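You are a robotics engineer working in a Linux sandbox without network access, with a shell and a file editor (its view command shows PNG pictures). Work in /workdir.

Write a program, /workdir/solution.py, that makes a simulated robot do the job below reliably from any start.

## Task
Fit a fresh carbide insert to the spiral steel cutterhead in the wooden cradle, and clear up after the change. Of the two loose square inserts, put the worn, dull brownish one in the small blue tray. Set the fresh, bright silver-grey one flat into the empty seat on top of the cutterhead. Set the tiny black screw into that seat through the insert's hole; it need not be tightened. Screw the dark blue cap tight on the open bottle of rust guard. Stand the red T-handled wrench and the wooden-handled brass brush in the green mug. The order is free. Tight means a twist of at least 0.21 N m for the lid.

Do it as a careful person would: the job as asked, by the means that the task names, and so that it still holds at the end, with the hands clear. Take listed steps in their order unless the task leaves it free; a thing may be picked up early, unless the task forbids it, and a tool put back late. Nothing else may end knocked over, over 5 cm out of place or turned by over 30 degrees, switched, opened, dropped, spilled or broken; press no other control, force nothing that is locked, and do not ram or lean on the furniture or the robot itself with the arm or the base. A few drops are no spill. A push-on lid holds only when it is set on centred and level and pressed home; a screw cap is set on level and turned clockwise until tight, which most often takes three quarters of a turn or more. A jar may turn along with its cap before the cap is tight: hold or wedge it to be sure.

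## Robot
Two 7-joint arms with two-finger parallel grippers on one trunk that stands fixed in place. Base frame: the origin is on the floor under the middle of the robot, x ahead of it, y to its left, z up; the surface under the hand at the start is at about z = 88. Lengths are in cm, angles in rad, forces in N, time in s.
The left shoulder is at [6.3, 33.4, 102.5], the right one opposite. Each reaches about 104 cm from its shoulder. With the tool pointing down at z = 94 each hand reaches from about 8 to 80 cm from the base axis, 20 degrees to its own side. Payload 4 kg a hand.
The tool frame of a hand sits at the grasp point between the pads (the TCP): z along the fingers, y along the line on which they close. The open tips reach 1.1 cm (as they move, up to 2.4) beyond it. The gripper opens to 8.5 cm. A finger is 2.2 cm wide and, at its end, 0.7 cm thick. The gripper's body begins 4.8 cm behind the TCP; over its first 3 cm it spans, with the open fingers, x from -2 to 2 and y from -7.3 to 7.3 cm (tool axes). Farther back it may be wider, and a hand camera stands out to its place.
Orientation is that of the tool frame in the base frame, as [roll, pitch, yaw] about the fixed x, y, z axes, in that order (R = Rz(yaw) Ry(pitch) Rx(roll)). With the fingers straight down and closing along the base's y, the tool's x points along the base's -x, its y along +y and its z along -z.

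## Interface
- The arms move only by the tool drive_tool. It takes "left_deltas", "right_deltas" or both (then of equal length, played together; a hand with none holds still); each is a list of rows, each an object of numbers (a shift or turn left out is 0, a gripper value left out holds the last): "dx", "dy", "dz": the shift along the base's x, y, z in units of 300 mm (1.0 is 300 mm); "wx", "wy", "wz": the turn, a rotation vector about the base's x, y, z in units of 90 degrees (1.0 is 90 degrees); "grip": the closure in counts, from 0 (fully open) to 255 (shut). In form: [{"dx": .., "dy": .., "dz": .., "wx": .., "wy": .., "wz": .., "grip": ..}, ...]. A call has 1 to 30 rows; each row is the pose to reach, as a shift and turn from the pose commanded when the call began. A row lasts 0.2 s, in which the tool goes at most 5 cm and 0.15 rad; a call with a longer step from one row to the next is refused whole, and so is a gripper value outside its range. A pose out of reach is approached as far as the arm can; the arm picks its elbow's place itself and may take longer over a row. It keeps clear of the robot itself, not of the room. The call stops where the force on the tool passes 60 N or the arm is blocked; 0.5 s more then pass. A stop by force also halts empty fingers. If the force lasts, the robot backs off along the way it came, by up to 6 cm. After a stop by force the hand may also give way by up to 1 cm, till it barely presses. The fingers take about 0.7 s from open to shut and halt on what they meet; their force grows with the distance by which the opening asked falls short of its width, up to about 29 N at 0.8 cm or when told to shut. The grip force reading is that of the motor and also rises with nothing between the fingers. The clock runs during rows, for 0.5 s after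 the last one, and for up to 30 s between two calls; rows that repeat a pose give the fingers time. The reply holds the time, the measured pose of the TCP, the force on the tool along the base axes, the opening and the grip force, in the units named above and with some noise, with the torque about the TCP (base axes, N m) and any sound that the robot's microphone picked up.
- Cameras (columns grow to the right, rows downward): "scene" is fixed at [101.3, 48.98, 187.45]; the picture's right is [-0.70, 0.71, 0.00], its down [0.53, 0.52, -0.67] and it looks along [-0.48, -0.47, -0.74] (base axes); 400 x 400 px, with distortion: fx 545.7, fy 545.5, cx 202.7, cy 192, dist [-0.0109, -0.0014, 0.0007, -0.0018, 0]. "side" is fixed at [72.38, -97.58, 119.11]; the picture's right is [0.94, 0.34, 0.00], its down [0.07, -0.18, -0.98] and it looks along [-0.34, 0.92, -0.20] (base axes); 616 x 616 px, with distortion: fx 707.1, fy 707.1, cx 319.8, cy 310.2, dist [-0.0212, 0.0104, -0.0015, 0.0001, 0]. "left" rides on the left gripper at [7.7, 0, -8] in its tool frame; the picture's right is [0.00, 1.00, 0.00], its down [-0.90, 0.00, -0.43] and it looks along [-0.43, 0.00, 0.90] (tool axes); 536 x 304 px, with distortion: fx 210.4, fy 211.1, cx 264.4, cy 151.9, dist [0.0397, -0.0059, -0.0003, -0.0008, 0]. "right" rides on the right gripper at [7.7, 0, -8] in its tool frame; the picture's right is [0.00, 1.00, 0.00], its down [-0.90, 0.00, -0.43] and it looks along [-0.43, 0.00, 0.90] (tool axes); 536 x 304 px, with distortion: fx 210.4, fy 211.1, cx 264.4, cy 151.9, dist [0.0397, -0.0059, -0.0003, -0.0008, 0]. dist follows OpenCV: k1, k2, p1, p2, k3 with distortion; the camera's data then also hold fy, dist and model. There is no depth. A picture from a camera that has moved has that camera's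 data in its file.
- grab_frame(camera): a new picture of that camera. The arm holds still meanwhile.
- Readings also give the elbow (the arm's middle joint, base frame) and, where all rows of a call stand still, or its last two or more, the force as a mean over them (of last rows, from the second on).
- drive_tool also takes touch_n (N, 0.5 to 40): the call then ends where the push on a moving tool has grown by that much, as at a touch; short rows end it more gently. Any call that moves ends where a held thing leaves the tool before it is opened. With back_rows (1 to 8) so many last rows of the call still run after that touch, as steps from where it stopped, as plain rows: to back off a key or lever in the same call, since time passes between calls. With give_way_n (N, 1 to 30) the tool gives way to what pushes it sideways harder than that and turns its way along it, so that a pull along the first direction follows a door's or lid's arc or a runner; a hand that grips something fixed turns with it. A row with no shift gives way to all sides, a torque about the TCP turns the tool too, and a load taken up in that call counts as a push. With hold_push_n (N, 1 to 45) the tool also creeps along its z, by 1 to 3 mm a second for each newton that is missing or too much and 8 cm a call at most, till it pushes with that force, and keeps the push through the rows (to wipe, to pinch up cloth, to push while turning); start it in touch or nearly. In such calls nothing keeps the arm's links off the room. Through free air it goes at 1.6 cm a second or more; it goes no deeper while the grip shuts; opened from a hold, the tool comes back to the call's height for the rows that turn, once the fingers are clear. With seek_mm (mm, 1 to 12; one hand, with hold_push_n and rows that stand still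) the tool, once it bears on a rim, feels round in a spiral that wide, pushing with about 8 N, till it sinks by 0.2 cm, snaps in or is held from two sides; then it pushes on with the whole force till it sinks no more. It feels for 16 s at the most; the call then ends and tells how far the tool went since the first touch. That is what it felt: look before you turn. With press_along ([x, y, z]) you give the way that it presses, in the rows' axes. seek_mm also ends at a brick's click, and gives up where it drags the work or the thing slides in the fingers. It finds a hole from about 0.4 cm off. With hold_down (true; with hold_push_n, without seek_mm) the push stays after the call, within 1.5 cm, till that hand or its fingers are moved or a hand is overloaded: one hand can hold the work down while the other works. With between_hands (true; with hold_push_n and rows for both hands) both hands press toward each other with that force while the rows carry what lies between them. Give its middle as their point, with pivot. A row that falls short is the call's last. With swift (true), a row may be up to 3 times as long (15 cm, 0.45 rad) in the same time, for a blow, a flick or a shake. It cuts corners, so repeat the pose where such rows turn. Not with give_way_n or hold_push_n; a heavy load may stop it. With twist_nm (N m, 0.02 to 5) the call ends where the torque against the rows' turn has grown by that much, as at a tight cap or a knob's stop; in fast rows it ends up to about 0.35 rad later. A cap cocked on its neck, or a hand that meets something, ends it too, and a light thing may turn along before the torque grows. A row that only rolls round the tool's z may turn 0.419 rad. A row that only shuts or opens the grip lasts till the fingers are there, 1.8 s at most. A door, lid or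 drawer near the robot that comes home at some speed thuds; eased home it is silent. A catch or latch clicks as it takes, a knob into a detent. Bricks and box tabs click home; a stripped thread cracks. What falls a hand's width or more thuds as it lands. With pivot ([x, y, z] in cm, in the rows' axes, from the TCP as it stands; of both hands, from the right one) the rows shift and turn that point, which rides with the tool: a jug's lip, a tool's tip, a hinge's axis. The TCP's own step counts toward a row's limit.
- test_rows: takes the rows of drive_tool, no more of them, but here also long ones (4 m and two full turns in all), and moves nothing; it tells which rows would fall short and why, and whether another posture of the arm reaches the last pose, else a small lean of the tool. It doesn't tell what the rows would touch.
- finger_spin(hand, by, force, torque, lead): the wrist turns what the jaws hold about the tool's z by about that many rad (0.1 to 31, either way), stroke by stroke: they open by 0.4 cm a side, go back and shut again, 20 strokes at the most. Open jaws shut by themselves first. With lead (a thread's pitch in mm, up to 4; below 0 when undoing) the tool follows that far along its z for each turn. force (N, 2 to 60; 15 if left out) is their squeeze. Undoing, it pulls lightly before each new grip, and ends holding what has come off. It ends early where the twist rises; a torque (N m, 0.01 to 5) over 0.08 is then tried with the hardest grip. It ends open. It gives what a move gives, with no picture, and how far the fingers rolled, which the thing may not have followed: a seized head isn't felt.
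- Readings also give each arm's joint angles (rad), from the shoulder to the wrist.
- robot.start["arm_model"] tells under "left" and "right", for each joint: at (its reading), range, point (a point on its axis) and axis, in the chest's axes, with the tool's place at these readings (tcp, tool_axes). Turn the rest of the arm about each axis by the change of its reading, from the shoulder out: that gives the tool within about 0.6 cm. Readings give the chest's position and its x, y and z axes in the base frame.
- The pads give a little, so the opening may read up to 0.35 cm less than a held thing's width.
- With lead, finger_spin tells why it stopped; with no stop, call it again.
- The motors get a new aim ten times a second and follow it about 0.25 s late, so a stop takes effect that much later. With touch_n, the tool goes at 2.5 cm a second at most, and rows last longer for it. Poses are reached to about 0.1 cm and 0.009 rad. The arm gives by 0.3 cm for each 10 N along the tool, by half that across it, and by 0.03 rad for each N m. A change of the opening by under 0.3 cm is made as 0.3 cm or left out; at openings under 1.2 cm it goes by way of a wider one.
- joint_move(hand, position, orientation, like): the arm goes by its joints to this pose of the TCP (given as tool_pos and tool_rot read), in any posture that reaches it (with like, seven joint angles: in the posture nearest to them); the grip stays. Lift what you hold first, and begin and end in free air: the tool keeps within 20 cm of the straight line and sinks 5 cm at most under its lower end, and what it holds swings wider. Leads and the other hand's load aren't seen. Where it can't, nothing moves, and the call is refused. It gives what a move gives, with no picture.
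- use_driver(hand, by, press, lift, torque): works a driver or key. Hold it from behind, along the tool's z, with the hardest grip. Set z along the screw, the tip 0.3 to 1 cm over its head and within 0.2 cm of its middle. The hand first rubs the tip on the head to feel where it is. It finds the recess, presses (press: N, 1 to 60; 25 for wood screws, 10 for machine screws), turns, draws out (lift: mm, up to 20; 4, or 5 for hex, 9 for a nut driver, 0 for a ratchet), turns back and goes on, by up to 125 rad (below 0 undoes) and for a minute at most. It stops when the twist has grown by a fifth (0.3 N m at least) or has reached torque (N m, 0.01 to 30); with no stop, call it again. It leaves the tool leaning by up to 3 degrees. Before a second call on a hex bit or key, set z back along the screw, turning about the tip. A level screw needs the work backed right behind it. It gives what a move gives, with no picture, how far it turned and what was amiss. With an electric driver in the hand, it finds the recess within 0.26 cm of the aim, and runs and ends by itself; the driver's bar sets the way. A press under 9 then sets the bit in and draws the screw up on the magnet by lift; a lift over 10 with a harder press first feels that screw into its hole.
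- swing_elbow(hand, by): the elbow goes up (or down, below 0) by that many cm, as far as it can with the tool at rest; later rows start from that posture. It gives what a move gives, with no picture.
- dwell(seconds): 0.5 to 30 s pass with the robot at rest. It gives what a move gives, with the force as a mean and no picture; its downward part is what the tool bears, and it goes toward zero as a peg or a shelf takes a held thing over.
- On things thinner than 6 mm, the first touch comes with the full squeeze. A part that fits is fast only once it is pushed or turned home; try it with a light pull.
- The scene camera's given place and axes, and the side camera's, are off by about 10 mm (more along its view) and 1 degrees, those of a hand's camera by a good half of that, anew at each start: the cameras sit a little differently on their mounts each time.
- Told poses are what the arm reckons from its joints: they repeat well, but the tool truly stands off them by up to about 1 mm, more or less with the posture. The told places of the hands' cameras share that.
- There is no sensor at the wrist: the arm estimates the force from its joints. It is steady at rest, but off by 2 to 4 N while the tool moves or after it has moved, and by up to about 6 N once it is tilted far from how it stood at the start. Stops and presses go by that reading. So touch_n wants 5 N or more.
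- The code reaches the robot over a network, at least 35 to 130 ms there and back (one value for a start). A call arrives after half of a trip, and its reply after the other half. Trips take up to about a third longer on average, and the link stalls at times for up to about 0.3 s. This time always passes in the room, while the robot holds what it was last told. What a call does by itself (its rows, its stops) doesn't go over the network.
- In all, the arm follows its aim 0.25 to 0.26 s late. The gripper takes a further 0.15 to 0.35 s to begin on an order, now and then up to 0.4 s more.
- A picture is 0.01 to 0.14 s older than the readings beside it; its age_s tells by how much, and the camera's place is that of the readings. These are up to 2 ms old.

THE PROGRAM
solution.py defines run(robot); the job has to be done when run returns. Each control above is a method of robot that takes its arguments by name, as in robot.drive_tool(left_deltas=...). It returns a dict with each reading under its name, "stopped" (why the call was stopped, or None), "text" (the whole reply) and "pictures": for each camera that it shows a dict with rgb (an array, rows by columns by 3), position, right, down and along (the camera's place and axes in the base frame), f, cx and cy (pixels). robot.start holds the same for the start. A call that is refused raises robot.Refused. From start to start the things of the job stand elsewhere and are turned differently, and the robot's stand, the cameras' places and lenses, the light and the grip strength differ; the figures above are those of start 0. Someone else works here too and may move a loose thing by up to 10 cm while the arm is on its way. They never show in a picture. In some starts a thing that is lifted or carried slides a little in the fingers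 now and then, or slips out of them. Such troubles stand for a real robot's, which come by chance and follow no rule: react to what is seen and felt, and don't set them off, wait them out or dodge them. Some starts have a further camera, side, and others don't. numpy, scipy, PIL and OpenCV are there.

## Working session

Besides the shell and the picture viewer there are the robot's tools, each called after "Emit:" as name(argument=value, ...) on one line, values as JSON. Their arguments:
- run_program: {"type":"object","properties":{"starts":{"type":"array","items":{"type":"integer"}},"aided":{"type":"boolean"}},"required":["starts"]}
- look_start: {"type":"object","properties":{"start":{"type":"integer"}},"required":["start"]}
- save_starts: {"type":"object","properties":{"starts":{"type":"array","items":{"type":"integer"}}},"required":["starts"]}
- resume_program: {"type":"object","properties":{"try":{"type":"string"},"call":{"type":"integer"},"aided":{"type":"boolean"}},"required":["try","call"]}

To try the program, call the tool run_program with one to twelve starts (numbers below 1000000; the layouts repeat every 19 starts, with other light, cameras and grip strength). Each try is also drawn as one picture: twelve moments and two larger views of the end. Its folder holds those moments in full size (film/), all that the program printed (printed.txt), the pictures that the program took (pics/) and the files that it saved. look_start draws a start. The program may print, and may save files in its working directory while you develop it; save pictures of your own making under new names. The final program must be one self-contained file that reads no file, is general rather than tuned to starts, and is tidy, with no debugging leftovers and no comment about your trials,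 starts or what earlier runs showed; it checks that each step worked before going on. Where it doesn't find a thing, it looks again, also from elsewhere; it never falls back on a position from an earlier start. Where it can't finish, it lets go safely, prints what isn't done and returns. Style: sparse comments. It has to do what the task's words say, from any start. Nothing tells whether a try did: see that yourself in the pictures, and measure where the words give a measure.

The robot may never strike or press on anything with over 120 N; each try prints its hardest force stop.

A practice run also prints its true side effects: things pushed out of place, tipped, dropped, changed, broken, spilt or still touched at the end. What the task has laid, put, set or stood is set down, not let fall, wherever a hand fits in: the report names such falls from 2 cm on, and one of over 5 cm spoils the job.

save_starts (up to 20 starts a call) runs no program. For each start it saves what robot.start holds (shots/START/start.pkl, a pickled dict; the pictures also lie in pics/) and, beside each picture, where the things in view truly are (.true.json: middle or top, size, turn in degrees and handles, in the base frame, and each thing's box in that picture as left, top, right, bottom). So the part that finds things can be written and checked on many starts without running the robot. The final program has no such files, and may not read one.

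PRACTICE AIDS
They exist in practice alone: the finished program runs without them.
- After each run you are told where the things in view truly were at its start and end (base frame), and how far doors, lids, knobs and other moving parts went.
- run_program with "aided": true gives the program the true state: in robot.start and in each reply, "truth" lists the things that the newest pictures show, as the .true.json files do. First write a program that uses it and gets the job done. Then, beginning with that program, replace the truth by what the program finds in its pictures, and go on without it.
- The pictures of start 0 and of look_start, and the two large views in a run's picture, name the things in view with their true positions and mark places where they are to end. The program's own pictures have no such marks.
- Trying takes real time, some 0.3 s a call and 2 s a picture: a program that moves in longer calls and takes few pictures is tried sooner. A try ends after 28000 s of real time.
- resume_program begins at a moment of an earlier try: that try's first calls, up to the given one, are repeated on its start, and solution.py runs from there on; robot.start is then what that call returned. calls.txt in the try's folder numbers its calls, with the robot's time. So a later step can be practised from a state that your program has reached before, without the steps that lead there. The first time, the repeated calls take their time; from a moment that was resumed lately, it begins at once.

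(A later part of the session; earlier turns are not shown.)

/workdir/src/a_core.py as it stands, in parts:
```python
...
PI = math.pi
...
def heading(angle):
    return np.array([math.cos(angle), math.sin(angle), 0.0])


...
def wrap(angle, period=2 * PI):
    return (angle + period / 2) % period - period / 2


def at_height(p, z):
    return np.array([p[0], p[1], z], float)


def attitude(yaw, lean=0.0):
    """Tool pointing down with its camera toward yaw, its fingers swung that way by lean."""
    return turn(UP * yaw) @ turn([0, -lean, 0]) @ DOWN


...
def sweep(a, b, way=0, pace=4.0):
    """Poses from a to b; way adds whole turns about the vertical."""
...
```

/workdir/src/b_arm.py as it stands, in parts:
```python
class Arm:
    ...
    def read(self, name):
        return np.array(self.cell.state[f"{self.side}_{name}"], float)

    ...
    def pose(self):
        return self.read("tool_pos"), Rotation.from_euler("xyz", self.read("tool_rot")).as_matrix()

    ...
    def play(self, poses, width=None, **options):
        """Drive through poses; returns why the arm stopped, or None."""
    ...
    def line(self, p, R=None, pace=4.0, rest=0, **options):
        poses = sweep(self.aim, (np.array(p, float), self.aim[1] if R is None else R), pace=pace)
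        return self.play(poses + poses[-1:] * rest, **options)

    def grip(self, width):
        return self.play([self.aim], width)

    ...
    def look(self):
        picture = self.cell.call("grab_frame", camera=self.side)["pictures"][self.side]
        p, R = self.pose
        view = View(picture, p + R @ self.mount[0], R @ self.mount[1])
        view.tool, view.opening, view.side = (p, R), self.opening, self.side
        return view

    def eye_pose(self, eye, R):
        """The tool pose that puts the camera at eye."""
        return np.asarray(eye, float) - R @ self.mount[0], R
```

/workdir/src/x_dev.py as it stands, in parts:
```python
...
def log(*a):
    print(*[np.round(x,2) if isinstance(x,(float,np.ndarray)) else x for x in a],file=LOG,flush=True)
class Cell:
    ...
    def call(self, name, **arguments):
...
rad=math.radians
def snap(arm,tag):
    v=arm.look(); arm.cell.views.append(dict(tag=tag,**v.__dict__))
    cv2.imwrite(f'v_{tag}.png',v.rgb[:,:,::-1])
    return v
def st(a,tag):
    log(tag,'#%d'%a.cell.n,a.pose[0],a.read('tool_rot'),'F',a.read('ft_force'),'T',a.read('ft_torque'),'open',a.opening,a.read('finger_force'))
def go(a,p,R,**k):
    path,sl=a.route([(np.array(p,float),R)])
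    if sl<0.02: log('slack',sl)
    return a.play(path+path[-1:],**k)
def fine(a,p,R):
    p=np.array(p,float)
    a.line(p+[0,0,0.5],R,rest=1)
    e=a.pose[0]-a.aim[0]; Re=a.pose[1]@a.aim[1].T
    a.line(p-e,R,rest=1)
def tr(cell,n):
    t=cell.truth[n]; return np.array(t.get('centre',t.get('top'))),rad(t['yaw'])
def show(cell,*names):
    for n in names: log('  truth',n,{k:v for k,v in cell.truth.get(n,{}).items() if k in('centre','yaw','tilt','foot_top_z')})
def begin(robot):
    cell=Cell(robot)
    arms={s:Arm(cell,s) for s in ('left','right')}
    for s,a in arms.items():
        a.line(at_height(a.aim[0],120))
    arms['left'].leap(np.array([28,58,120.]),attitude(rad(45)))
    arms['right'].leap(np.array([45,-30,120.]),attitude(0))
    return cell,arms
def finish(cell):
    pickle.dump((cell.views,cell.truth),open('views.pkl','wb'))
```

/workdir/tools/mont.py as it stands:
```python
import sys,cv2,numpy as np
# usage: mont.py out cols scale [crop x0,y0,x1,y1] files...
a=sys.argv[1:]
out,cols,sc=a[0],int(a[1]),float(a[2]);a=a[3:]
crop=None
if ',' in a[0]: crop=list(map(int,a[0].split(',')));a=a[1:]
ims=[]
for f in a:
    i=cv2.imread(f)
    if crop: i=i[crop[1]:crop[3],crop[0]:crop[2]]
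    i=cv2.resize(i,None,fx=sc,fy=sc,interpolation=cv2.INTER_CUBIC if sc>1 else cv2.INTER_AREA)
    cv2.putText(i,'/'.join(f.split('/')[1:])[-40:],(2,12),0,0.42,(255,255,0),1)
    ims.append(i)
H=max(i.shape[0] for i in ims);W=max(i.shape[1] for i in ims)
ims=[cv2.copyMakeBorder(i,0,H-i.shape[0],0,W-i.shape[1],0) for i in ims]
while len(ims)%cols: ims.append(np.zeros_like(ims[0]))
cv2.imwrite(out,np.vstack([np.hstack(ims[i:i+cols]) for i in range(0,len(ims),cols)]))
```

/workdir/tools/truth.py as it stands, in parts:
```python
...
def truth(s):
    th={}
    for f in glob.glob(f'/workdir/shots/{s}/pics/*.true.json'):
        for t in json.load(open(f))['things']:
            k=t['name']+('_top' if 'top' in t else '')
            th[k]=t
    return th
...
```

```bash
cd /workdir && cat runs/006_start0/log.txt; cd runs/006_start0; python3 ../../tools/mont.py ../../view/a.png 4 2.4 180,130,360,260 ./v_i?.png ./v_w[0-7].png
```

```text
above #9 [ 44.23 -38.1   91.  ] [-3.14 -0.    0.1 ] F [-0.1 -0.3 -1.3] T [ 0.07 -0.21  0.29] open 2.6 0.1
   # 11 drive_tool 27.2 ["stopped in row 10 (right hand): the force on the tool changed by as much as was asked; the commanded pose now lies on the row's line, as far along as the tool got"]
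touch #11 [ 44.22 -38.09  90.35] [-3.14 -0.    0.1 ] F [ 0.8  0.1 -0.3] T [-0.16  0.19  0.29] open 2.6 0.2
grip #12 [ 44.29 -38.27  90.67] [-3.14 -0.    0.1 ] F [-1.3 -4.   6.6] T [-0.07  0.05  0.2 ] open 0.71 6.5
  truth carbide insert {'centre': [44.2, -37.9, 88.3], 'yaw': 96.0, 'tilt': 13, 'foot_top_z': [88.0, 88.6]}
   # 14 drive_tool 29.7 ['stopped in row 3 (right hand): the held thing left the tool; the commanded pose is now the measured one']
lift #14 [ 44.22 -38.08  92.6 ] [-3.14  0.    0.11] F [ 1.  -0.2 -1.6] T [0.03 0.26 0.04] open 1.05 0.0
  truth carbide insert {'centre': [44.1, -37.6, 88.1], 'yaw': 94.0, 'tilt': 0, 'foot_top_z': [88.0, 88.2]}
over #19 [52.87  7.02 98.58] [ 3.14  0.   -0.31] F [ 0.8  0.6 -0.7] T [-0.14  0.08  0.15] open 1.05 0.0
  truth carbide insert {'centre': [44.1, -37.6, 88.1], 'yaw': 94.0, 'tilt': 0, 'foot_top_z': [88.0, 88.2]}
   # 21 drive_tool 39.9 ["stopped in row 13 (right hand): the force on the tool changed by as much as was asked; the commanded pose now lies on the row's line, as far along as the tool got"]
touch along #21 [52.87  7.03 97.77] [ 3.14  0.   -0.31] F [-0.4 -0.4 -0.4] T [-0.07 -0.06  0.27] open 1.05 0.2
  truth carbide insert {'centre': [44.1, -37.6, 88.1], 'yaw': 94.0, 'tilt': 0, 'foot_top_z': [88.0, 88.2]}
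over #26 [52.9   6.93 98.63] [-3.14 -0.    1.26] F [-0.8 -0.3 -1.9] T [-0.03 -0.16  0.16] open 1.05 0.0
  truth carbide insert {'centre': [44.1, -37.6, 88.1], 'yaw': 94.0, 'tilt': 0, 'foot_top_z': [88.0, 88.2]}
   # 28 drive_tool 50.5 ["stopped in row 15 (right hand): the force on the tool changed by as much as was asked; the commanded pose now lies on the row's line, as far along as the tool got"]
touch across #28 [52.92  7.01 97.79] [-3.14 -0.    1.26] F [ 0.   0.2 -0.7] T [-0.23  0.13  0.21] open 1.05 0.1
  truth carbide insert {'centre': [44.1, -37.6, 88.1], 'yaw': 94.0, 'tilt': 0, 'foot_top_z': [88.0, 88.2]}
open #30 [52.93  7.02 97.79] [-3.14 -0.    1.26] F [ 0.2  0.5 -1.4] T [-0.23  0.11  0.21] open 2.12 0.0
  truth carbide insert {'centre': [44.1, -37.6, 88.1], 'yaw': 94.0, 'tilt': 0, 'foot_top_z': [88.0, 88.2]}
  truth carbide insert {'centre': [44.1, -37.6, 88.1], 'yaw': 94.0, 'tilt': 0, 'foot_top_z': [88.0, 88.2]}
screw above #41 [ 46.09 -19.13  90.89] [3.14 0.   0.  ] F [ 0.1 -1.1 -3. ] T [-0.06  0.04  0.32] open 2.12 0.0
grip #43 [ 46.09 -19.13  90.89] [3.14 0.   0.  ] F [-0.1 -1.  -2.9] T [-0.06  0.02  0.33] open 0.97 19.8
  truth insert screw {'centre': [46.1, -19.1, 88.4], 'yaw': 156.0, 'tilt': 0, 'foot_top_z': [88.0, 88.8]}
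lift #45 [ 46.13 -19.15  93.06] [3.14 0.   0.  ] F [-1.5 -0.2 -1.5] T [ 0.05 -0.17 -0.09] open 0.97 19.9
  truth insert screw {'centre': [46.1, -19.1, 90.5], 'yaw': 156.0, 'tilt': 0, 'foot_top_z': [90.2, 90.9]}
over #50 [ 44.1  -37.61  99.  ] [ 3.14  0.   -0.31] F [ 1.4  0.  -0.7] T [-0.07  0.23  0.39] open 0.97 19.0
  truth insert screw {'centre': [44.1, -37.6, 96.5], 'yaw': 138.0, 'tilt': 0, 'foot_top_z': [96.1, 96.9]}
  truth carbide insert {'centre': [44.1, -37.6, 88.1], 'yaw': 94.0, 'tilt': 0, 'foot_top_z': [88.0, 88.2]}
touch #52 [ 44.06 -37.6   97.16] [ 3.14  0.   -0.31] F [ 1.1 -0.8 -1.8] T [0.13 0.13 0.3 ] open 0.97 19.5
  truth insert screw {'centre': [44.1, -37.6, 94.7], 'yaw': 138.0, 'tilt': 0, 'foot_top_z': [94.3, 95.0]}
  truth carbide insert {'centre': [44.1, -37.6, 88.1], 'yaw': 94.0, 'tilt': 0, 'foot_top_z': [88.0, 88.2]}
open #54 [ 44.06 -37.6   97.17] [ 3.14  0.   -0.31] F [ 1.  -0.8 -1.8] T [0.13 0.13 0.3 ] open 1.55 0.0
  truth insert screw {'centre': [44.1, -37.6, 88.4], 'yaw': 158.0, 'tilt': 0, 'foot_top_z': [88.0, 88.8]}
  truth carbide insert {'centre': [44.1, -37.6, 88.1], 'yaw': 94.0, 'tilt': 0, 'foot_top_z': [88.0, 88.2]}
  truth insert screw {'centre': [44.1, -37.6, 88.4], 'yaw': 158.0, 'tilt': 0, 'foot_top_z': [88.0, 88.8]}
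  truth carbide insert {'centre': [44.1, -37.6, 88.1], 'yaw': 94.0, 'tilt': 0, 'foot_top_z': [88.0, 88.2]}
```

View /workdir/view/a.png

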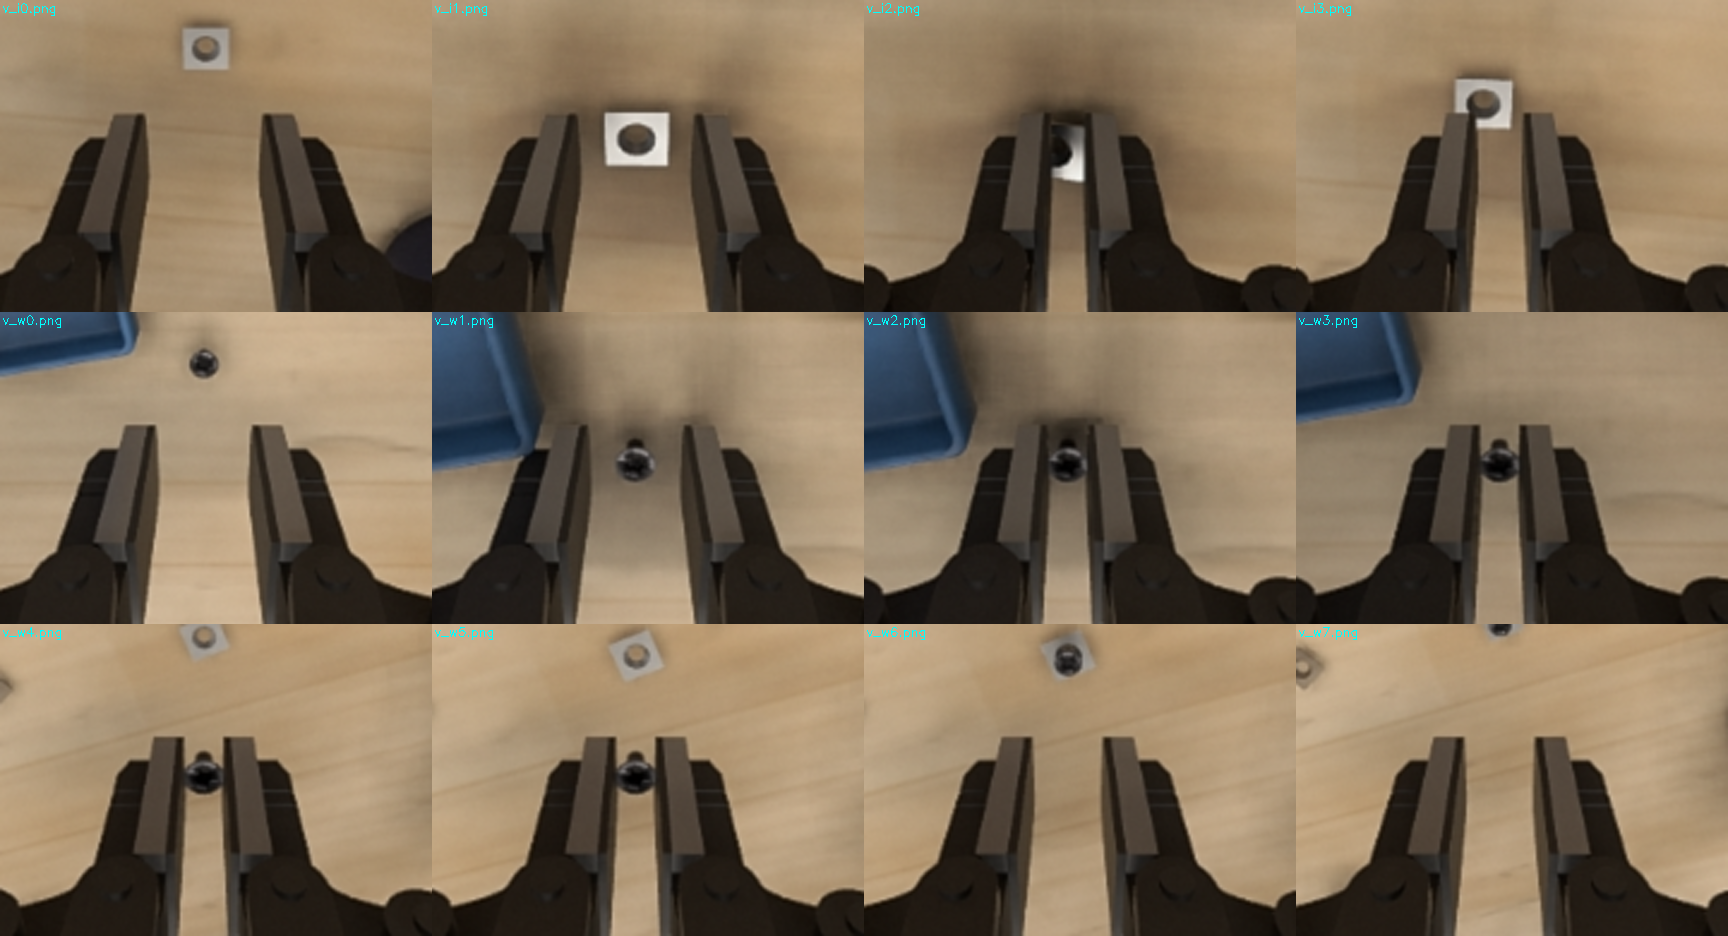

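```bash
cd /workdir && cat > src/y_phys2.py <<'EOF'
def run(robot):
    cell,arms=begin(robot); a=arms['right']
    n='carbide insert'
    p,y=tr(cell,n); y=wrap(y,PI/2)
    a.grip(2.3)
    go(a,at_height(p,96),attitude(y)); snap(a,'i0')
    V=[('touch',1.35,0),('touch',1.2,0),(90.45,1.0,0),(90.45,1.35,0),(90.52,1.0,0),('touch',1.0,1),('push5',1.0,0),('push10',1.0,0),(90.45,0,0),('touch',0,0),(90.42,1.2,1)]
    for i,(mode,w,slow) in enumerate(V):
        log('----',i,mode,w,slow)
        snap(a,'t'); p,y=tr(cell,n); y=wrap(y,PI/2)
        k={}
        if isinstance(mode,str):
            fine(a,at_height(p,90.8),attitude(y))
            a.line(at_height(a.aim[0],90.0),pace=0.1,touch_n=6)
            if mode.startswith('push'):
                k=dict(hold_push_n=float(mode[4:]))
                a.play([a.aim]*5,**k)
        else:
            fine(a,at_height(p,mode),attitude(y))
        st(a,'ready')
        if slow:
            a.grip(1.8); st(a,'1.8')
        a.play([a.aim]*(5 if k else 1),w,**k); st(a,'grip'); snap(a,f'g{i:02d}'); show(cell,n)
        z=a.pose[0][2]
        a.line(at_height(a.aim[0],92.5),pace=0.5); st(a,'lift'); snap(a,f'l{i:02d}'); show(cell,n)
        a.line(at_height(a.aim[0],90.5),pace=0.5)
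        a.grip(2.3)
        a.line(at_height(a.aim[0],92.5))
    finish(cell)
EOF
cat src/a_core.py src/b_arm.py src/x_dev.py src/y_phys2.py > solution.py
```

```text
(no output)
```

Emit:
run_program(starts=[0], aided=true)

```text
start 0: the program ran to its end; ended at 146 s after 127 calls; force stops 0; side effects: none; picture: runs/007_start0/film.png
truly, at the start (base frame, cm): worn carbide insert middle [44.7, -28.6, 88.1], turned 27.0 degrees; insert tray middle [50.5, -13.4, 88.8], turned -170.0 degrees; carbide insert middle [44.2, -38.1, 88.1], turned 96.0 degrees; top insert seat top [52.9, 7.0, 95.2], turned -108.0 degrees; insert screw middle [46.1, -19.1, 88.4], turned 156.0 degrees; rust guard bottle middle [35.7, -49.0, 96.1], turned 50.0 degrees; star wrench middle [65.6, -16.4, 88.9], turned -129.0 degrees; mug top [33.8, 3.9, 88.7], turned 60.0 degrees; brass brush middle [61.1, 6.9, 88.9], turned -87.0 degrees; helical cutterhead middle [52.9, 8.0, 92.3], turned -90.0 degrees; mug middle [34.7, 5.5, 92.7], turned 60.0 degrees; lid middle [30.0, -25.0, 88.8], turned -90.0 degrees; cutterhead cradle middle [52.9, 7.0, 90.3], turned -90.0 degrees; polishing block middle [53.4, -26.0, 89.6], turned -5.0 degrees; walnut panel middle [55.9, -39.0, 88.9], turned -90.0 degrees; bench dog middle [68.4, 11.9, 89.1], turned -10.0 degrees
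truly, at the end (base frame, cm): worn carbide insert middle [44.7, -28.6, 88.1], turned 27.0 degrees; insert tray middle [50.5, -13.4, 88.8], turned -170.0 degrees; carbide insert middle [44.0, -37.1, 88.1], turned 99.0 degrees; top insert seat top [52.9, 7.0, 95.2], turned -108.0 degrees; insert screw middle [46.1, -19.1, 88.4], turned 156.0 degrees; rust guard bottle middle [35.7, -49.0, 96.1], turned 50.0 degrees; star wrench middle [65.6, -16.4, 88.9], turned -129.0 degrees; mug top [33.8, 3.9, 88.7], turned 60.0 degrees; brass brush middle [61.1, 6.9, 88.9], turned -87.0 degrees; walnut panel middle [55.9, -39.0, 88.9], turned -90.0 degrees; polishing block middle [53.4, -26.0, 89.6], turned -5.0 degrees; lid middle [30.0, -25.0, 88.8], turned -90.0 degrees; sanding block middle [53.4, -55.0, 89.5], turned -5.0 degrees; wax tin lid middle [45.4, -65.0, 91.6], turned -90.0 degrees; wax tin middle [45.4, -65.0, 89.9], turned -90.0 degrees; beech blank middle [32.4, -63.0, 90.0], turned -85.0 degrees
truly, parts that move: walnut peg slides from 0 (shut) to 20 (open) mm: 0 at the start, 0 to 0 on the way, 0 at the end
```

```bash
cd /workdir && grep -v "force on the tool changed" runs/007_start0/log.txt | sed 's/T \[[^]]*\]//' | cut -c1-170; cd runs/007_start0; python3 ../../tools/mont.py ../../view/a.png 8 2.4 225,155,310,230 ./v_g*.png ./v_l*.png
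```

```text
---- 0 touch 1.35 0
ready #11 [ 44.2  -38.1   90.34] [-3.14  0.    0.1 ] F [-0.6 -0.6  0.7]  open 2.31 0.0
grip #12 [ 44.21 -38.12  90.37] [-3.14  0.    0.1 ] F [ 1.1 -0.1  0.1]  open 1.47 16.6
  truth carbide insert {'centre': [44.2, -38.1, 88.1], 'yaw': 96.0, 'tilt': 0, 'foot_top_z': [88.0, 88.3]}
lift #14 [ 44.21 -38.09  92.49] [-3.14  0.    0.1 ] F [ 0.1  0.7 -2.4]  open 1.47 17.4
  truth carbide insert {'centre': [44.2, -38.1, 90.2], 'yaw': 96.0, 'tilt': 0, 'foot_top_z': [90.1, 90.4]}
---- 1 touch 1.2 0
ready #22 [ 44.27 -38.09  90.34] [ 3.14 -0.    0.1 ] F [ 0.4  0.6 -0.7]  open 2.31 0.1
grip #23 [ 44.16 -38.13  90.37] [ 3.14 -0.    0.1 ] F [ 0.9 -1.  -1.1]  open 1.47 17.3
  truth carbide insert {'centre': [44.1, -38.1, 88.1], 'yaw': 96.0, 'tilt': 0, 'foot_top_z': [88.0, 88.3]}
lift #25 [ 44.24 -38.15  92.51] [ 3.14 -0.    0.1 ] F [ 1.9 -0.6 -1.3]  open 1.47 17.2
  truth carbide insert {'centre': [44.2, -38.1, 90.3], 'yaw': 96.0, 'tilt': 0, 'foot_top_z': [90.1, 90.4]}
---- 2 90.45 1.0 0
ready #32 [ 44.24 -38.06  90.47] [-3.14 -0.    0.11] F [ 1.1 -1.5 -0.9]  open 2.31 0.1
grip #33 [ 44.25 -38.07  90.61] [ 3.14 -0.    0.11] F [ 1.4 -1.3  1.5]  open 1.05 0.1
  truth carbide insert {'centre': [44.2, -38.1, 88.1], 'yaw': 96.0, 'tilt': 0, 'foot_top_z': [88.0, 88.3]}
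lift #35 [ 44.21 -38.08  92.48] [ 3.14 -0.    0.11] F [-0.6 -0.1 -2.4]  open 1.05 0.1
  truth carbide insert {'centre': [44.2, -38.1, 88.1], 'yaw': 96.0, 'tilt': 0, 'foot_top_z': [88.0, 88.2]}
---- 3 90.45 1.35 0
ready #42 [ 44.22 -38.08  90.51] [ 3.14 -0.    0.09] F [ 0.1  0.9 -2.1]  open 2.31 0.0
grip #43 [ 44.24 -38.08  90.57] [ 3.14 -0.    0.09] F [ 0.1  0.3 -0.4]  open 1.32 0.3
  truth carbide insert {'centre': [44.2, -38.1, 88.1], 'yaw': 95.0, 'tilt': 0, 'foot_top_z': [88.0, 88.3]}
lift #45 [ 44.17 -38.06  92.49] [ 3.14 -0.    0.09] F [ 0.6 -0.5 -3.1]  open 1.32 0.0
  truth carbide insert {'centre': [44.2, -38.1, 88.1], 'yaw': 95.0, 'tilt': 0, 'foot_top_z': [88.0, 88.2]}
---- 4 90.52 1.0 0
ready #52 [ 44.28 -38.07  90.54] [ 3.14 -0.    0.09] F [ 0.4  1.  -0.9]  open 2.31 0.0
grip #53 [ 44.29 -38.08  90.63] [ 3.14 -0.    0.09] F [ 0.4 -0.5  1.4]  open 1.05 0.1
  truth carbide insert {'centre': [44.2, -38.1, 88.1], 'yaw': 95.0, 'tilt': 0, 'foot_top_z': [88.0, 88.3]}
lift #55 [ 44.26 -38.14  92.45] [ 3.14 -0.    0.09] F [ 0.4 -0.9 -1.8]  open 1.05 0.1
  truth carbide insert {'centre': [44.2, -38.1, 88.1], 'yaw': 95.0, 'tilt': 0, 'foot_top_z': [88.0, 88.2]}
---- 5 touch 1.0 1
ready #63 [ 44.23 -38.1   90.33] [3.14 0.   0.09] F [-0.7 -0.7 -0.8]  open 2.31 0.1
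1.8 #64 [ 44.23 -38.1   90.35] [3.14 0.   0.09] F [-0.7 -0.2 -1.8]  open 1.85 0.0
grip #65 [ 44.23 -38.1   90.36] [3.14 0.   0.09] F [-0.5  0.4 -2.8]  open 1.47 16.5
  truth carbide insert {'centre': [44.2, -38.1, 88.1], 'yaw': 95.0, 'tilt': 0, 'foot_top_z': [88.0, 88.3]}
lift #67 [ 44.27 -38.08  92.56] [3.14 0.   0.09] F [ 0.3 -0.2 -3.5]  open 1.47 16.7
  truth carbide insert {'centre': [44.2, -38.1, 90.3], 'yaw': 95.0, 'tilt': 0, 'foot_top_z': [90.2, 90.4]}
---- 6 push5 1.0 0
ready #76 [ 44.19 -38.11  90.34] [-3.14  0.    0.08] F [-0.5 -0.6  4.7]  open 2.31 0.1
grip #77 [ 44.25 -38.12  90.37] [-3.14 -0.    0.08] F [ 0.  -0.3  5.4]  open 1.47 17.0
  truth carbide insert {'centre': [44.2, -38.1, 88.1], 'yaw': 95.0, 'tilt': 0, 'foot_top_z': [88.0, 88.3]}
lift #79 [ 44.18 -38.11  92.29] [-3.14 -0.    0.08] F [ 0.5 -1.3 -1.2]  open 1.47 16.7
  truth carbide insert {'centre': [44.1, -38.1, 90.0], 'yaw': 95.0, 'tilt': 0, 'foot_top_z': [89.9, 90.2]}
---- 7 push10 1.0 0
ready #88 [ 44.16 -38.14  90.33] [ 3.14 -0.    0.08] F [-1.3  0.5  8.8]  open 2.31 0.1
grip #89 [ 44.23 -38.03  90.38] [ 3.14 -0.    0.09] F [-1.   0.2  9.8]  open 1.47 18.2
  truth carbide insert {'centre': [44.2, -38.0, 88.1], 'yaw': 95.0, 'tilt': 0, 'foot_top_z': [88.0, 88.3]}
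lift #91 [ 44.12 -38.13  92.02] [ 3.14 -0.    0.09] F [ 0.8 -0.9 -1.8]  open 1.47 18.6
  truth carbide insert {'centre': [44.0, -38.1, 89.8], 'yaw': 95.0, 'tilt': 0, 'foot_top_z': [89.6, 89.9]}
---- 8 90.45 0 0
ready #98 [ 43.99 -38.2   90.45] [ 3.14 -0.    0.09] F [ 0.7 -1.1 -2.1]  open 2.31 0.0
grip #99 [ 44.01 -38.18  90.58] [ 3.14 -0.    0.09] F [-1.5 -0.3  0.9]  open 0.0 18.7
  truth carbide insert {'centre': [44.1, -38.1, 88.1], 'yaw': 99.0, 'tilt': 0, 'foot_top_z': [88.0, 88.2]}
   # 101 drive_tool 121.9 ['stopped in row 3 (right hand): the held thing left the tool; the commanded pose is now the measured one']
lift #101 [ 44.01 -38.16  91.49] [ 3.14 -0.    0.09] F [ 1.1  0.1 -0.6]  open 0.0 21.2
  truth carbide insert {'centre': [44.1, -38.1, 88.1], 'yaw': 99.0, 'tilt': 0, 'foot_top_z': [88.0, 88.2]}
---- 9 touch 0 0
ready #109 [ 44.05 -37.81  90.33] [-3.14  0.    0.16] F [ 0.6 -0.2 -1.2]  open 2.29 0.1
grip #110 [ 44.12 -37.95  90.81] [-3.14 -0.    0.16] F [-0.6 -2.2 15.1]  open 0.57 14.3
  truth carbide insert {'centre': [44.1, -37.4, 88.1], 'yaw': 99.0, 'tilt': 0, 'foot_top_z': [88.0, 88.2]}
   # 112 drive_tool 132.0 ['stopped in row 3 (right hand): the held thing left the tool; the commanded pose is now the measured one']
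lift #112 [ 44.03 -37.79  91.52] [-3.14  0.    0.16] F [-0.4 -0.7 -1.7]  open 0.0 23.4
  truth carbide insert {'centre': [44.1, -37.4, 88.1], 'yaw': 99.0, 'tilt': 0, 'foot_top_z': [88.0, 88.2]}
---- 10 90.42 1.2 1
ready #119 [ 44.01 -36.96  90.39] [ 3.14 -0.    0.16] F [ 0.9 -0.3 -1.4]  open 2.29 0.1
1.8 #120 [ 44.08 -37.04  90.37] [ 3.14 -0.    0.16] F [ 0.6 -0.6 -2.2]  open 1.81 0.1
grip #121 [ 44.07 -37.04  90.37] [ 3.14 -0.    0.16] F [ 0.9  0.5 -1. ]  open 1.47 17.1
  truth carbide insert {'centre': [44.0, -37.0, 88.1], 'yaw': 99.0, 'tilt': 0, 'foot_top_z': [88.0, 88.3]}
lift #123 [ 44.08 -37.02  92.53] [ 3.14 -0.    0.16] F [-0.4 -0.2 -2.1]  open 1.47 16.5
  truth carbide insert {'centre': [44.0, -37.0, 90.3], 'yaw': 99.0, 'tilt': 0, 'foot_top_z': [90.1, 90.4]}
```

```bash
cd /workdir && cat > src/y_phys3.py <<'EOF'
def pinch(a,p,y,off=0):
    R=attitude(y)
    a.grip(2.3)
    go(a,at_height(p,96),R)
    fine(a,at_height(p,90.8)+heading(y)*off,R)
    a.line(at_height(a.aim[0],90.0),pace=0.1,touch_n=6)
    a.play([a.aim]*5,1.8,hold_push_n=5); st(a,'1.8')
    a.play([a.aim]*5,1.3,hold_push_n=5); st(a,'grip')
    a.line(at_height(a.aim[0],93),pace=0.5); st(a,'lift')
def run(robot):
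    cell,arms=begin(robot); a=arms['right']
    n='carbide insert'
    p,y=tr(cell,n); y=wrap(y,PI/2)
    off=0.45
    pinch(a,p,y,off); snap(a,'i3'); show(cell,n)
    s,sy=tr(cell,'top insert seat_top')
    a.line(at_height(a.aim[0],104))
    Y=rad(-18)
    go(a,at_height(s,104),attitude(Y))
    fine(a,at_height(s,98.6)+heading(Y)*off,attitude(Y)); st(a,'over'); snap(a,'s0'); show(cell,n)
    a.line(at_height(a.aim[0],97.2),pace=0.1,touch_n=5); st(a,'touch along'); snap(a,'s1'); show(cell,n)
    a.grip(1.9); st(a,'open'); snap(a,'s4'); show(cell,n)
    a.line(at_height(a.aim[0],101),pace=1); snap(a,'s5'); show(cell,n)
    go(a,*a.eye_pose(at_height(s,107),attitude(0,rad(25)))); snap(a,'s6')
    go(a,at_height(s,106),attitude(0))
    p,y=tr(cell,'insert screw')
    go(a,at_height(p,106),attitude(0))
    a.grip(1.9)
    go(a,at_height(p,96),attitude(0)); snap(a,'w0')
    fine(a,at_height(p,90.8),attitude(0)); st(a,'screw above'); snap(a,'w1')
    a.grip(0.7); st(a,'grip'); snap(a,'w2'); show(cell,'insert screw')
    a.line(at_height(a.aim[0],93),pace=1); st(a,'lift'); snap(a,'w3'); show(cell,'insert screw')
    a.line(at_height(a.aim[0],104))
    go(a,at_height(s,104),attitude(rad(-18)))
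    s,_=tr(cell,'carbide insert')
    fine(a,at_height(s,99),attitude(rad(-18))); st(a,'over'); snap(a,'w4'); show(cell,'insert screw','carbide insert')
    a.line(at_height(a.aim[0],97.2),pace=0.1,touch_n=5); st(a,'touch'); snap(a,'w5'); show(cell,'insert screw','carbide insert')
    a.grip(1.6); st(a,'open'); snap(a,'w6'); show(cell,'insert screw','carbide insert')
    a.line(at_height(a.aim[0],101),pace=1); snap(a,'w7'); show(cell,'insert screw','carbide insert')
    go(a,*a.eye_pose(at_height(s,107),attitude(0,rad(25)))); snap(a,'w8')
    go(a,at_height(s,110),attitude(0))
    # cap
    p,y=tr(cell,'lid'); b,_=tr(cell,'rust guard bottle')
    a.grip(5)
    go(a,at_height(p,110),attitude(0))
    go(a,at_height(p,95),attitude(0)); snap(a,'c0')
    fine(a,at_height(p,90.6),attitude(0)); snap(a,'c1')
    a.grip(2.0); st(a,'cap grip')
    a.line(at_height(p,112)); snap(a,'c2'); show(cell,'lid')
    go(a,at_height(b,112),attitude(0)); snap(a,'c3')
    fine(a,at_height(b,107.6),attitude(0)); snap(a,'c4'); show(cell,'lid','rust guard bottle')
    a.line(at_height(a.aim[0],104),pace=0.15,touch_n=6); st(a,'cap touch'); snap(a,'c5'); show(cell,'lid','rust guard bottle')
    for i in range(4):
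        r=cell.call('finger_spin',hand='right',by=3.0,force=20,torque=0.35,lead=3); st(a,'spin'); snap(a,f'c6{i}'); show(cell,'lid','rust guard bottle')
    finish(cell)
EOF
cat src/a_core.py src/b_arm.py src/x_dev.py src/y_phys3.py > solution.py
```

```text
(no output)
```

Emit:
run_program(starts=[0], aided=true)

```text
start 0: the program ran to its end; ended at 179 s after 77 calls; force stops 0; side effects: none; picture: runs/008_start0/film.png
truly, at the start (base frame, cm): worn carbide insert middle [44.7, -28.6, 88.1], turned 27.0 degrees; insert tray middle [50.5, -13.4, 88.8], turned -170.0 degrees; carbide insert middle [44.2, -38.1, 88.1], turned 96.0 degrees; top insert seat top [52.9, 7.0, 95.2], turned -108.0 degrees; insert screw middle [46.1, -19.1, 88.4], turned 156.0 degrees; rust guard bottle middle [35.7, -49.0, 96.1], turned 50.0 degrees; star wrench middle [65.6, -16.4, 88.9], turned -129.0 degrees; mug top [33.8, 3.9, 88.7], turned 60.0 degrees; brass brush middle [61.1, 6.9, 88.9], turned -87.0 degrees; helical cutterhead middle [52.9, 8.0, 92.3], turned -90.0 degrees; mug middle [34.7, 5.5, 92.7], turned 60.0 degrees; lid middle [30.0, -25.0, 88.8], turned -90.0 degrees; cutterhead cradle middle [52.9, 7.0, 90.3], turned -90.0 degrees; polishing block middle [53.4, -26.0, 89.6], turned -5.0 degrees; walnut panel middle [55.9, -39.0, 88.9], turned -90.0 degrees; bench dog middle [68.4, 11.9, 89.1], turned -10.0 degrees
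truly, at the end (base frame, cm): worn carbide insert middle [44.7, -28.6, 88.1], turned 27.0 degrees; insert tray middle [50.5, -13.4, 88.8], turned -170.0 degrees; carbide insert middle [44.2, -37.9, 88.1], turned 97.0 degrees; top insert seat top [52.9, 7.0, 95.2], turned -108.0 degrees; insert screw middle [42.8, -38.0, 88.4], turned 148.0 degrees; rust guard bottle middle [35.5, -48.6, 96.1], turned 84.0 degrees; star wrench middle [65.6, -16.4, 88.9], turned -129.0 degrees; mug top [33.8, 3.9, 88.7], turned 60.0 degrees; brass brush middle [61.1, 6.9, 88.9], turned -87.0 degrees; lid middle [35.5, -48.6, 104.1], turned -58.0 degrees; beech blank middle [32.4, -63.0, 90.0], turned -85.0 degrees; wax tin lid middle [45.4, -65.0, 91.6], turned -90.0 degrees; sanding block middle [53.4, -55.0, 89.5], turned -5.0 degrees; wax tin middle [45.4, -65.0, 89.9], turned -90.0 degrees; walnut panel middle [55.9, -39.0, 88.9], turned -90.0 degrees; beeswax puck middle [56.4, -67.0, 89.1], turned -90.0 degrees
truly, parts that move: walnut peg slides from 0 (shut) to 20 (open) mm: 0 at the start, 0 to 0 on the way, 0 at the end
```

```bash
cd /workdir && grep -v "force on the tool changed" runs/008_start0/log.txt | cut -c1-400; cd runs/008_start0; python3 ../../tools/mont.py ../../view/a.png 5 2 180,110,360,260 ./v_s*.png ./v_w[4-8].png ./v_c*.png
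```

```text
1.8 #10 [ 44.71 -38.01  90.36] [-3.14 -0.    0.1 ] F [-0.5 -0.3  6. ] T [0.2  0.05 0.19] open 1.85 0.6
grip #11 [ 44.74 -38.06  90.39] [-3.14 -0.    0.11] F [0.3 1.5 5.4] T [-0.02  0.13  0.3 ] open 1.47 16.4
   # 12 drive_tool 30.9 ['stopped in row 4 (right hand): the held thing left the tool; the commanded pose is now the measured one']
lift #12 [ 44.64 -38.02  91.38] [-3.14  0.    0.1 ] F [ 0.5 -0.4 -1. ] T [ 0.04  0.08 -0.1 ] open 0.84 0.0
  truth carbide insert {'centre': [44.1, -37.9, 88.1], 'yaw': 97.0, 'tilt': 0, 'foot_top_z': [88.0, 88.2]}
over #17 [53.28  6.89 98.59] [-3.14 -0.   -0.31] F [ 1.5 -0.9 -1.1] T [0.15 0.22 0.35] open 1.32 0.0
  truth carbide insert {'centre': [44.1, -37.9, 88.1], 'yaw': 97.0, 'tilt': 0, 'foot_top_z': [88.0, 88.2]}
touch along #19 [53.34  6.82 97.5 ] [-3.14 -0.   -0.31] F [-0.1 -2.   2.5] T [ 0.11 -0.03  0.18] open 1.32 0.1
  truth carbide insert {'centre': [44.1, -37.9, 88.1], 'yaw': 97.0, 'tilt': 0, 'foot_top_z': [88.0, 88.2]}
open #21 [53.33  6.82 97.45] [ 3.14 -0.   -0.31] F [ 0.2 -1.3 -2.1] T [ 0.14 -0.01  0.2 ] open 1.95 0.1
  truth carbide insert {'centre': [44.1, -37.9, 88.1], 'yaw': 97.0, 'tilt': 0, 'foot_top_z': [88.0, 88.2]}
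  truth carbide insert {'centre': [44.1, -37.9, 88.1], 'yaw': 97.0, 'tilt': 0, 'foot_top_z': [88.0, 88.2]}
screw above #33 [ 46.07 -19.11  90.86] [ 3.14  0.   -0.  ] F [ 0.6  0.1 -2.5] T [-0.2   0.11  0.21] open 1.91 0.1
grip #35 [ 46.08 -19.11  90.88] [ 3.14  0.   -0.  ] F [ 0.3 -0.1 -2.5] T [-0.15  0.08  0.19] open 0.97 19.3
  truth insert screw {'centre': [46.1, -19.1, 88.4], 'yaw': 156.0, 'tilt': 2, 'foot_top_z': [88.0, 88.8]}
lift #37 [ 46.1  -19.15  93.03] [ 3.14  0.   -0.  ] F [ 1.2  0.4 -1.6] T [-0.22  0.18  0.05] open 0.97 19.0
  truth insert screw {'centre': [46.1, -19.1, 90.5], 'yaw': 156.0, 'tilt': 2, 'foot_top_z': [90.1, 90.9]}
over #42 [ 44.05 -37.88  98.99] [ 3.14  0.   -0.31] F [ 1.7 -0.6  1.1] T [0.19 0.14 0.38] open 0.97 18.9
  truth insert screw {'centre': [44.1, -37.9, 96.5], 'yaw': 139.0, 'tilt': 2, 'foot_top_z': [96.1, 96.9]}
  truth carbide insert {'centre': [44.1, -37.9, 88.1], 'yaw': 97.0, 'tilt': 0, 'foot_top_z': [88.0, 88.2]}
touch #44 [ 44.05 -37.89  97.19] [ 3.14  0.   -0.31] F [ 0.3  0.3 -0.6] T [-0.08  0.14  0.29] open 0.97 19.0
  truth insert screw {'centre': [44.1, -37.9, 94.7], 'yaw': 139.0, 'tilt': 2, 'foot_top_z': [94.3, 95.1]}
  truth carbide insert {'centre': [44.1, -37.9, 88.1], 'yaw': 97.0, 'tilt': 0, 'foot_top_z': [88.0, 88.2]}
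open #46 [ 44.05 -37.89  97.19] [ 3.14  0.   -0.31] F [ 0.4  0.3 -0.5] T [-0.07  0.14  0.29] open 1.55 0.1
  truth insert screw {'centre': [42.8, -38.0, 88.4], 'yaw': 148.0, 'tilt': 0, 'foot_top_z': [88.0, 88.8]}
  truth carbide insert {'centre': [44.2, -37.9, 88.1], 'yaw': 97.0, 'tilt': 0, 'foot_top_z': [88.0, 88.2]}
  truth insert screw {'centre': [42.8, -38.0, 88.4], 'yaw': 148.0, 'tilt': 0, 'foot_top_z': [88.0, 88.8]}
  truth carbide insert {'centre': [44.2, -37.9, 88.1], 'yaw': 97.0, 'tilt': 0, 'foot_top_z': [88.0, 88.2]}
cap grip #60 [ 30.   -25.02  90.6 ] [ 3.14 -0.   -0.  ] F [2.3 0.  0.1] T [-0.2   0.31  0.26] open 2.96 26.2
  truth lid {'centre': [29.9, -25.0, 110.2], 'yaw': -90.0, 'tilt': 0, 'foot_top_z': [109.4, 111.0]}
  truth lid {'centre': [35.7, -49.0, 105.8], 'yaw': -90.0, 'tilt': 0, 'foot_top_z': [105.0, 106.6]}
  truth rust guard bottle {'centre': [35.7, -49.0, 96.1], 'yaw': 50.0, 'tilt': 0, 'foot_top_z': [88.0, 104.3]}
cap touch #68 [ 35.69 -48.98 105.95] [-3.14 -0.   -0.  ] F [ 0.2 -0.5 -0.8] T [0.03 0.07 0.13] open 2.96 25.7
  truth lid {'centre': [35.6, -49.0, 104.2], 'yaw': -90.0, 'tilt': 0, 'foot_top_z': [103.4, 105.0]}
  truth rust guard bottle {'centre': [35.6, -49.0, 96.2], 'yaw': 50.0, 'tilt': 0, 'foot_top_z': [88.0, 104.3]}
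   # 70 finger_spin 104.7 ['fingers rolled: 3.002', 'strokes: 2']
spin #70 [ 35.7  -49.   105.96] [-3.14 -0.   -3.  ] F [ 0.2 -2.1 -2.2] T [0.21 0.07 0.05] open 4.47 0.0
  truth lid {'centre': [35.9, -49.0, 104.1], 'yaw': 98.0, 'tilt': 0, 'foot_top_z': [103.3, 104.9]}
  truth rust guard bottle {'centre': [35.9, -49.0, 96.1], 'yaw': -121.0, 'tilt': 0, 'foot_top_z': [88.0, 104.3]}
   # 72 finger_spin 129.6 ['fingers rolled: 3.002', 'strokes: 3']
spin #72 [ 35.73 -48.98 105.94] [ 3.14 -0.   -2.86] F [ 2.3  0.7 -2.3] T [-0.25  0.29  0.24] open 4.47 0.0
  truth lid {'centre': [35.5, -48.8, 104.1], 'yaw': -73.0, 'tilt': 0, 'foot_top_z': [103.3, 104.9]}
  truth rust guard bottle {'centre': [35.5, -48.8, 96.1], 'yaw': 68.0, 'tilt': 0, 'foot_top_z': [88.0, 104.3]}
   # 74 finger_spin 154.2 ['fingers rolled: 3.002', 'strokes: 3']
spin #74 [ 35.72 -48.93 105.92] [ 3.14 -0.   -2.72] F [ 0.2 -0.7 -1.3] T [ 0.17 -0.11  0.27] open 4.47 0.0
  truth lid {'centre': [35.9, -49.2, 104.1], 'yaw': 115.0, 'tilt': 0, 'foot_top_z': [103.3, 104.9]}
  truth rust guard bottle {'centre': [35.9, -49.2, 96.1], 'yaw': -103.0, 'tilt': 0, 'foot_top_z': [88.0, 104.3]}
   # 76 finger_spin 179.2 ['fingers rolled: 3.002', 'strokes: 3']
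spin #76 [ 35.71 -48.88 105.9 ] [ 3.14 -0.   -2.6 ] F [ 1.4 -0.3 -2.9] T [0.03 0.13 0.02] open 4.47 0.0
  truth lid {'centre': [35.5, -48.6, 104.1], 'yaw': -58.0, 'tilt': 0, 'foot_top_z': [103.3, 104.9]}
  truth rust guard bottle {'centre': [35.5, -48.6, 96.1], 'yaw': 84.0, 'tilt': 0, 'foot_top_z': [88.0, 104.3]}
```

View /workdir/view/a.png

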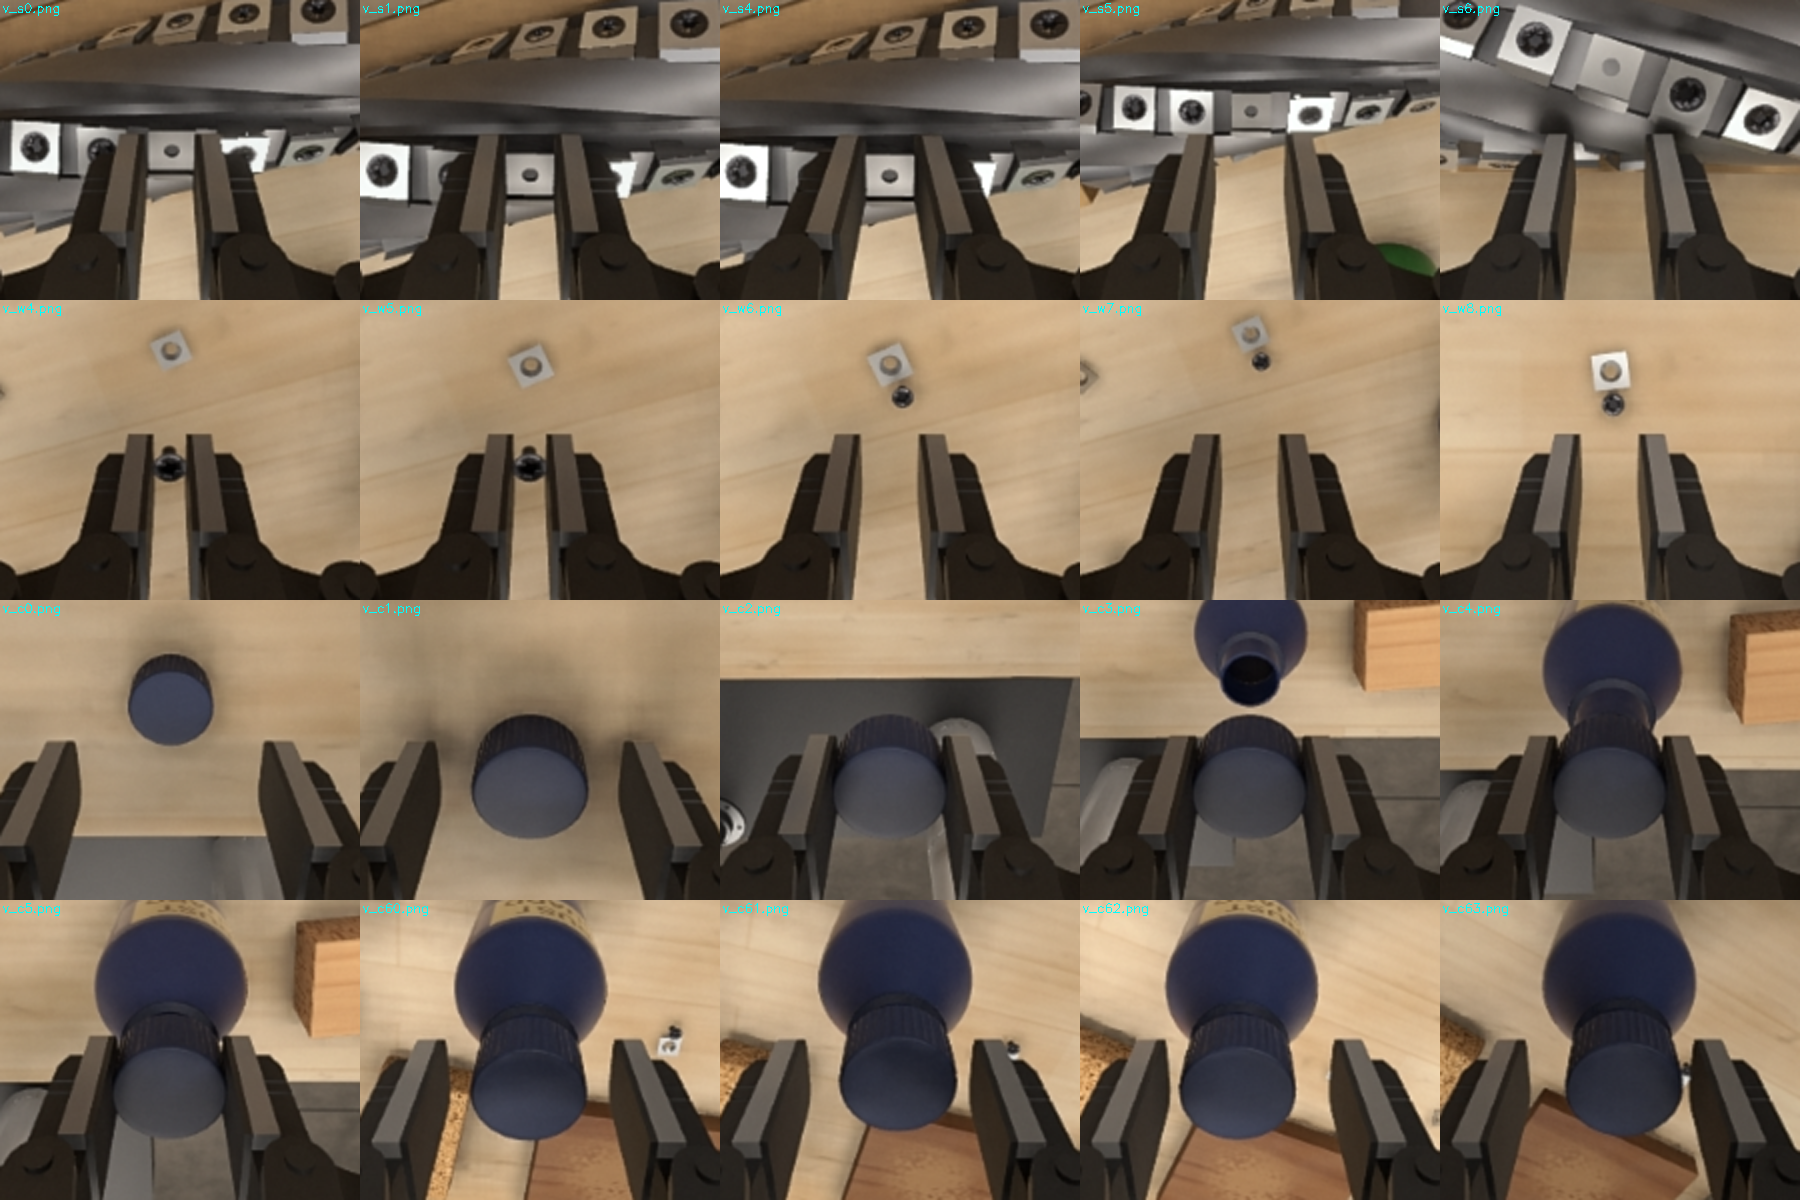

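```bash
cd /workdir && cat > src/y_phys4.py <<'EOF'
def run(robot):
    cell,arms=begin(robot); a=arms['right']
    n='carbide insert'
    p,y=tr(cell,n); y=wrap(y,PI/2); home=p.copy()
    a.grip(2.3)
    go(a,at_height(p,96),attitude(y)); snap(a,'i0')
    V=[(off,w,push) for off in (0,0.25,0.45,-0.3) for w,push in ((1.45,5),(1.38,5),(1.3,5),(1.38,0),(1.0,5))]
    for i,(off,w,push) in enumerate(V):
        a.look(); p,y=tr(cell,n); y=wrap(y,PI/2)
        fine(a,at_height(p,90.8)+heading(y)*off,attitude(y))
        a.line(at_height(a.aim[0],90.0),pace=0.1,touch_n=6)
        k=dict(hold_push_n=push) if push else {}
        a.play([a.aim]*5,1.85,**k)
        a.play([a.aim]*5,w,**k); g=(a.pose[0][2],a.opening,float(a.read('finger_force')))
        r1=a.line(at_height(a.pose[0],91.5),pace=0.4); l=(a.opening,float(a.read('finger_force')))
        snap(a,f'l{i:02d}'); t1=cell.truth[n]
        r2=None
        if not r1:
            q=a.aim
            r2=a.play(sweep(q,(q[0]+[-8,0,3],attitude(y+0.5)))+sweep((q[0]+[-8,0,3],attitude(y+0.5)),(at_height(home,91.5),q[1])))
        a.look(); t2=cell.truth[n]
        log(i,(off,w,push),g,l,'LOST1' if r1 else 'LOST2' if r2 else 'ok',t1['tilt'],t1['foot_top_z'],t2['tilt'],t2['foot_top_z'],a.opening)
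        a.line(at_height(a.aim[0],90.5),pace=0.5)
        a.grip(2.3)
        a.line(at_height(a.aim[0],92.5))
    finish(cell)
EOF
cat src/a_core.py src/b_arm.py src/x_dev.py src/y_phys4.py > solution.py
```

```text
(no output)
```

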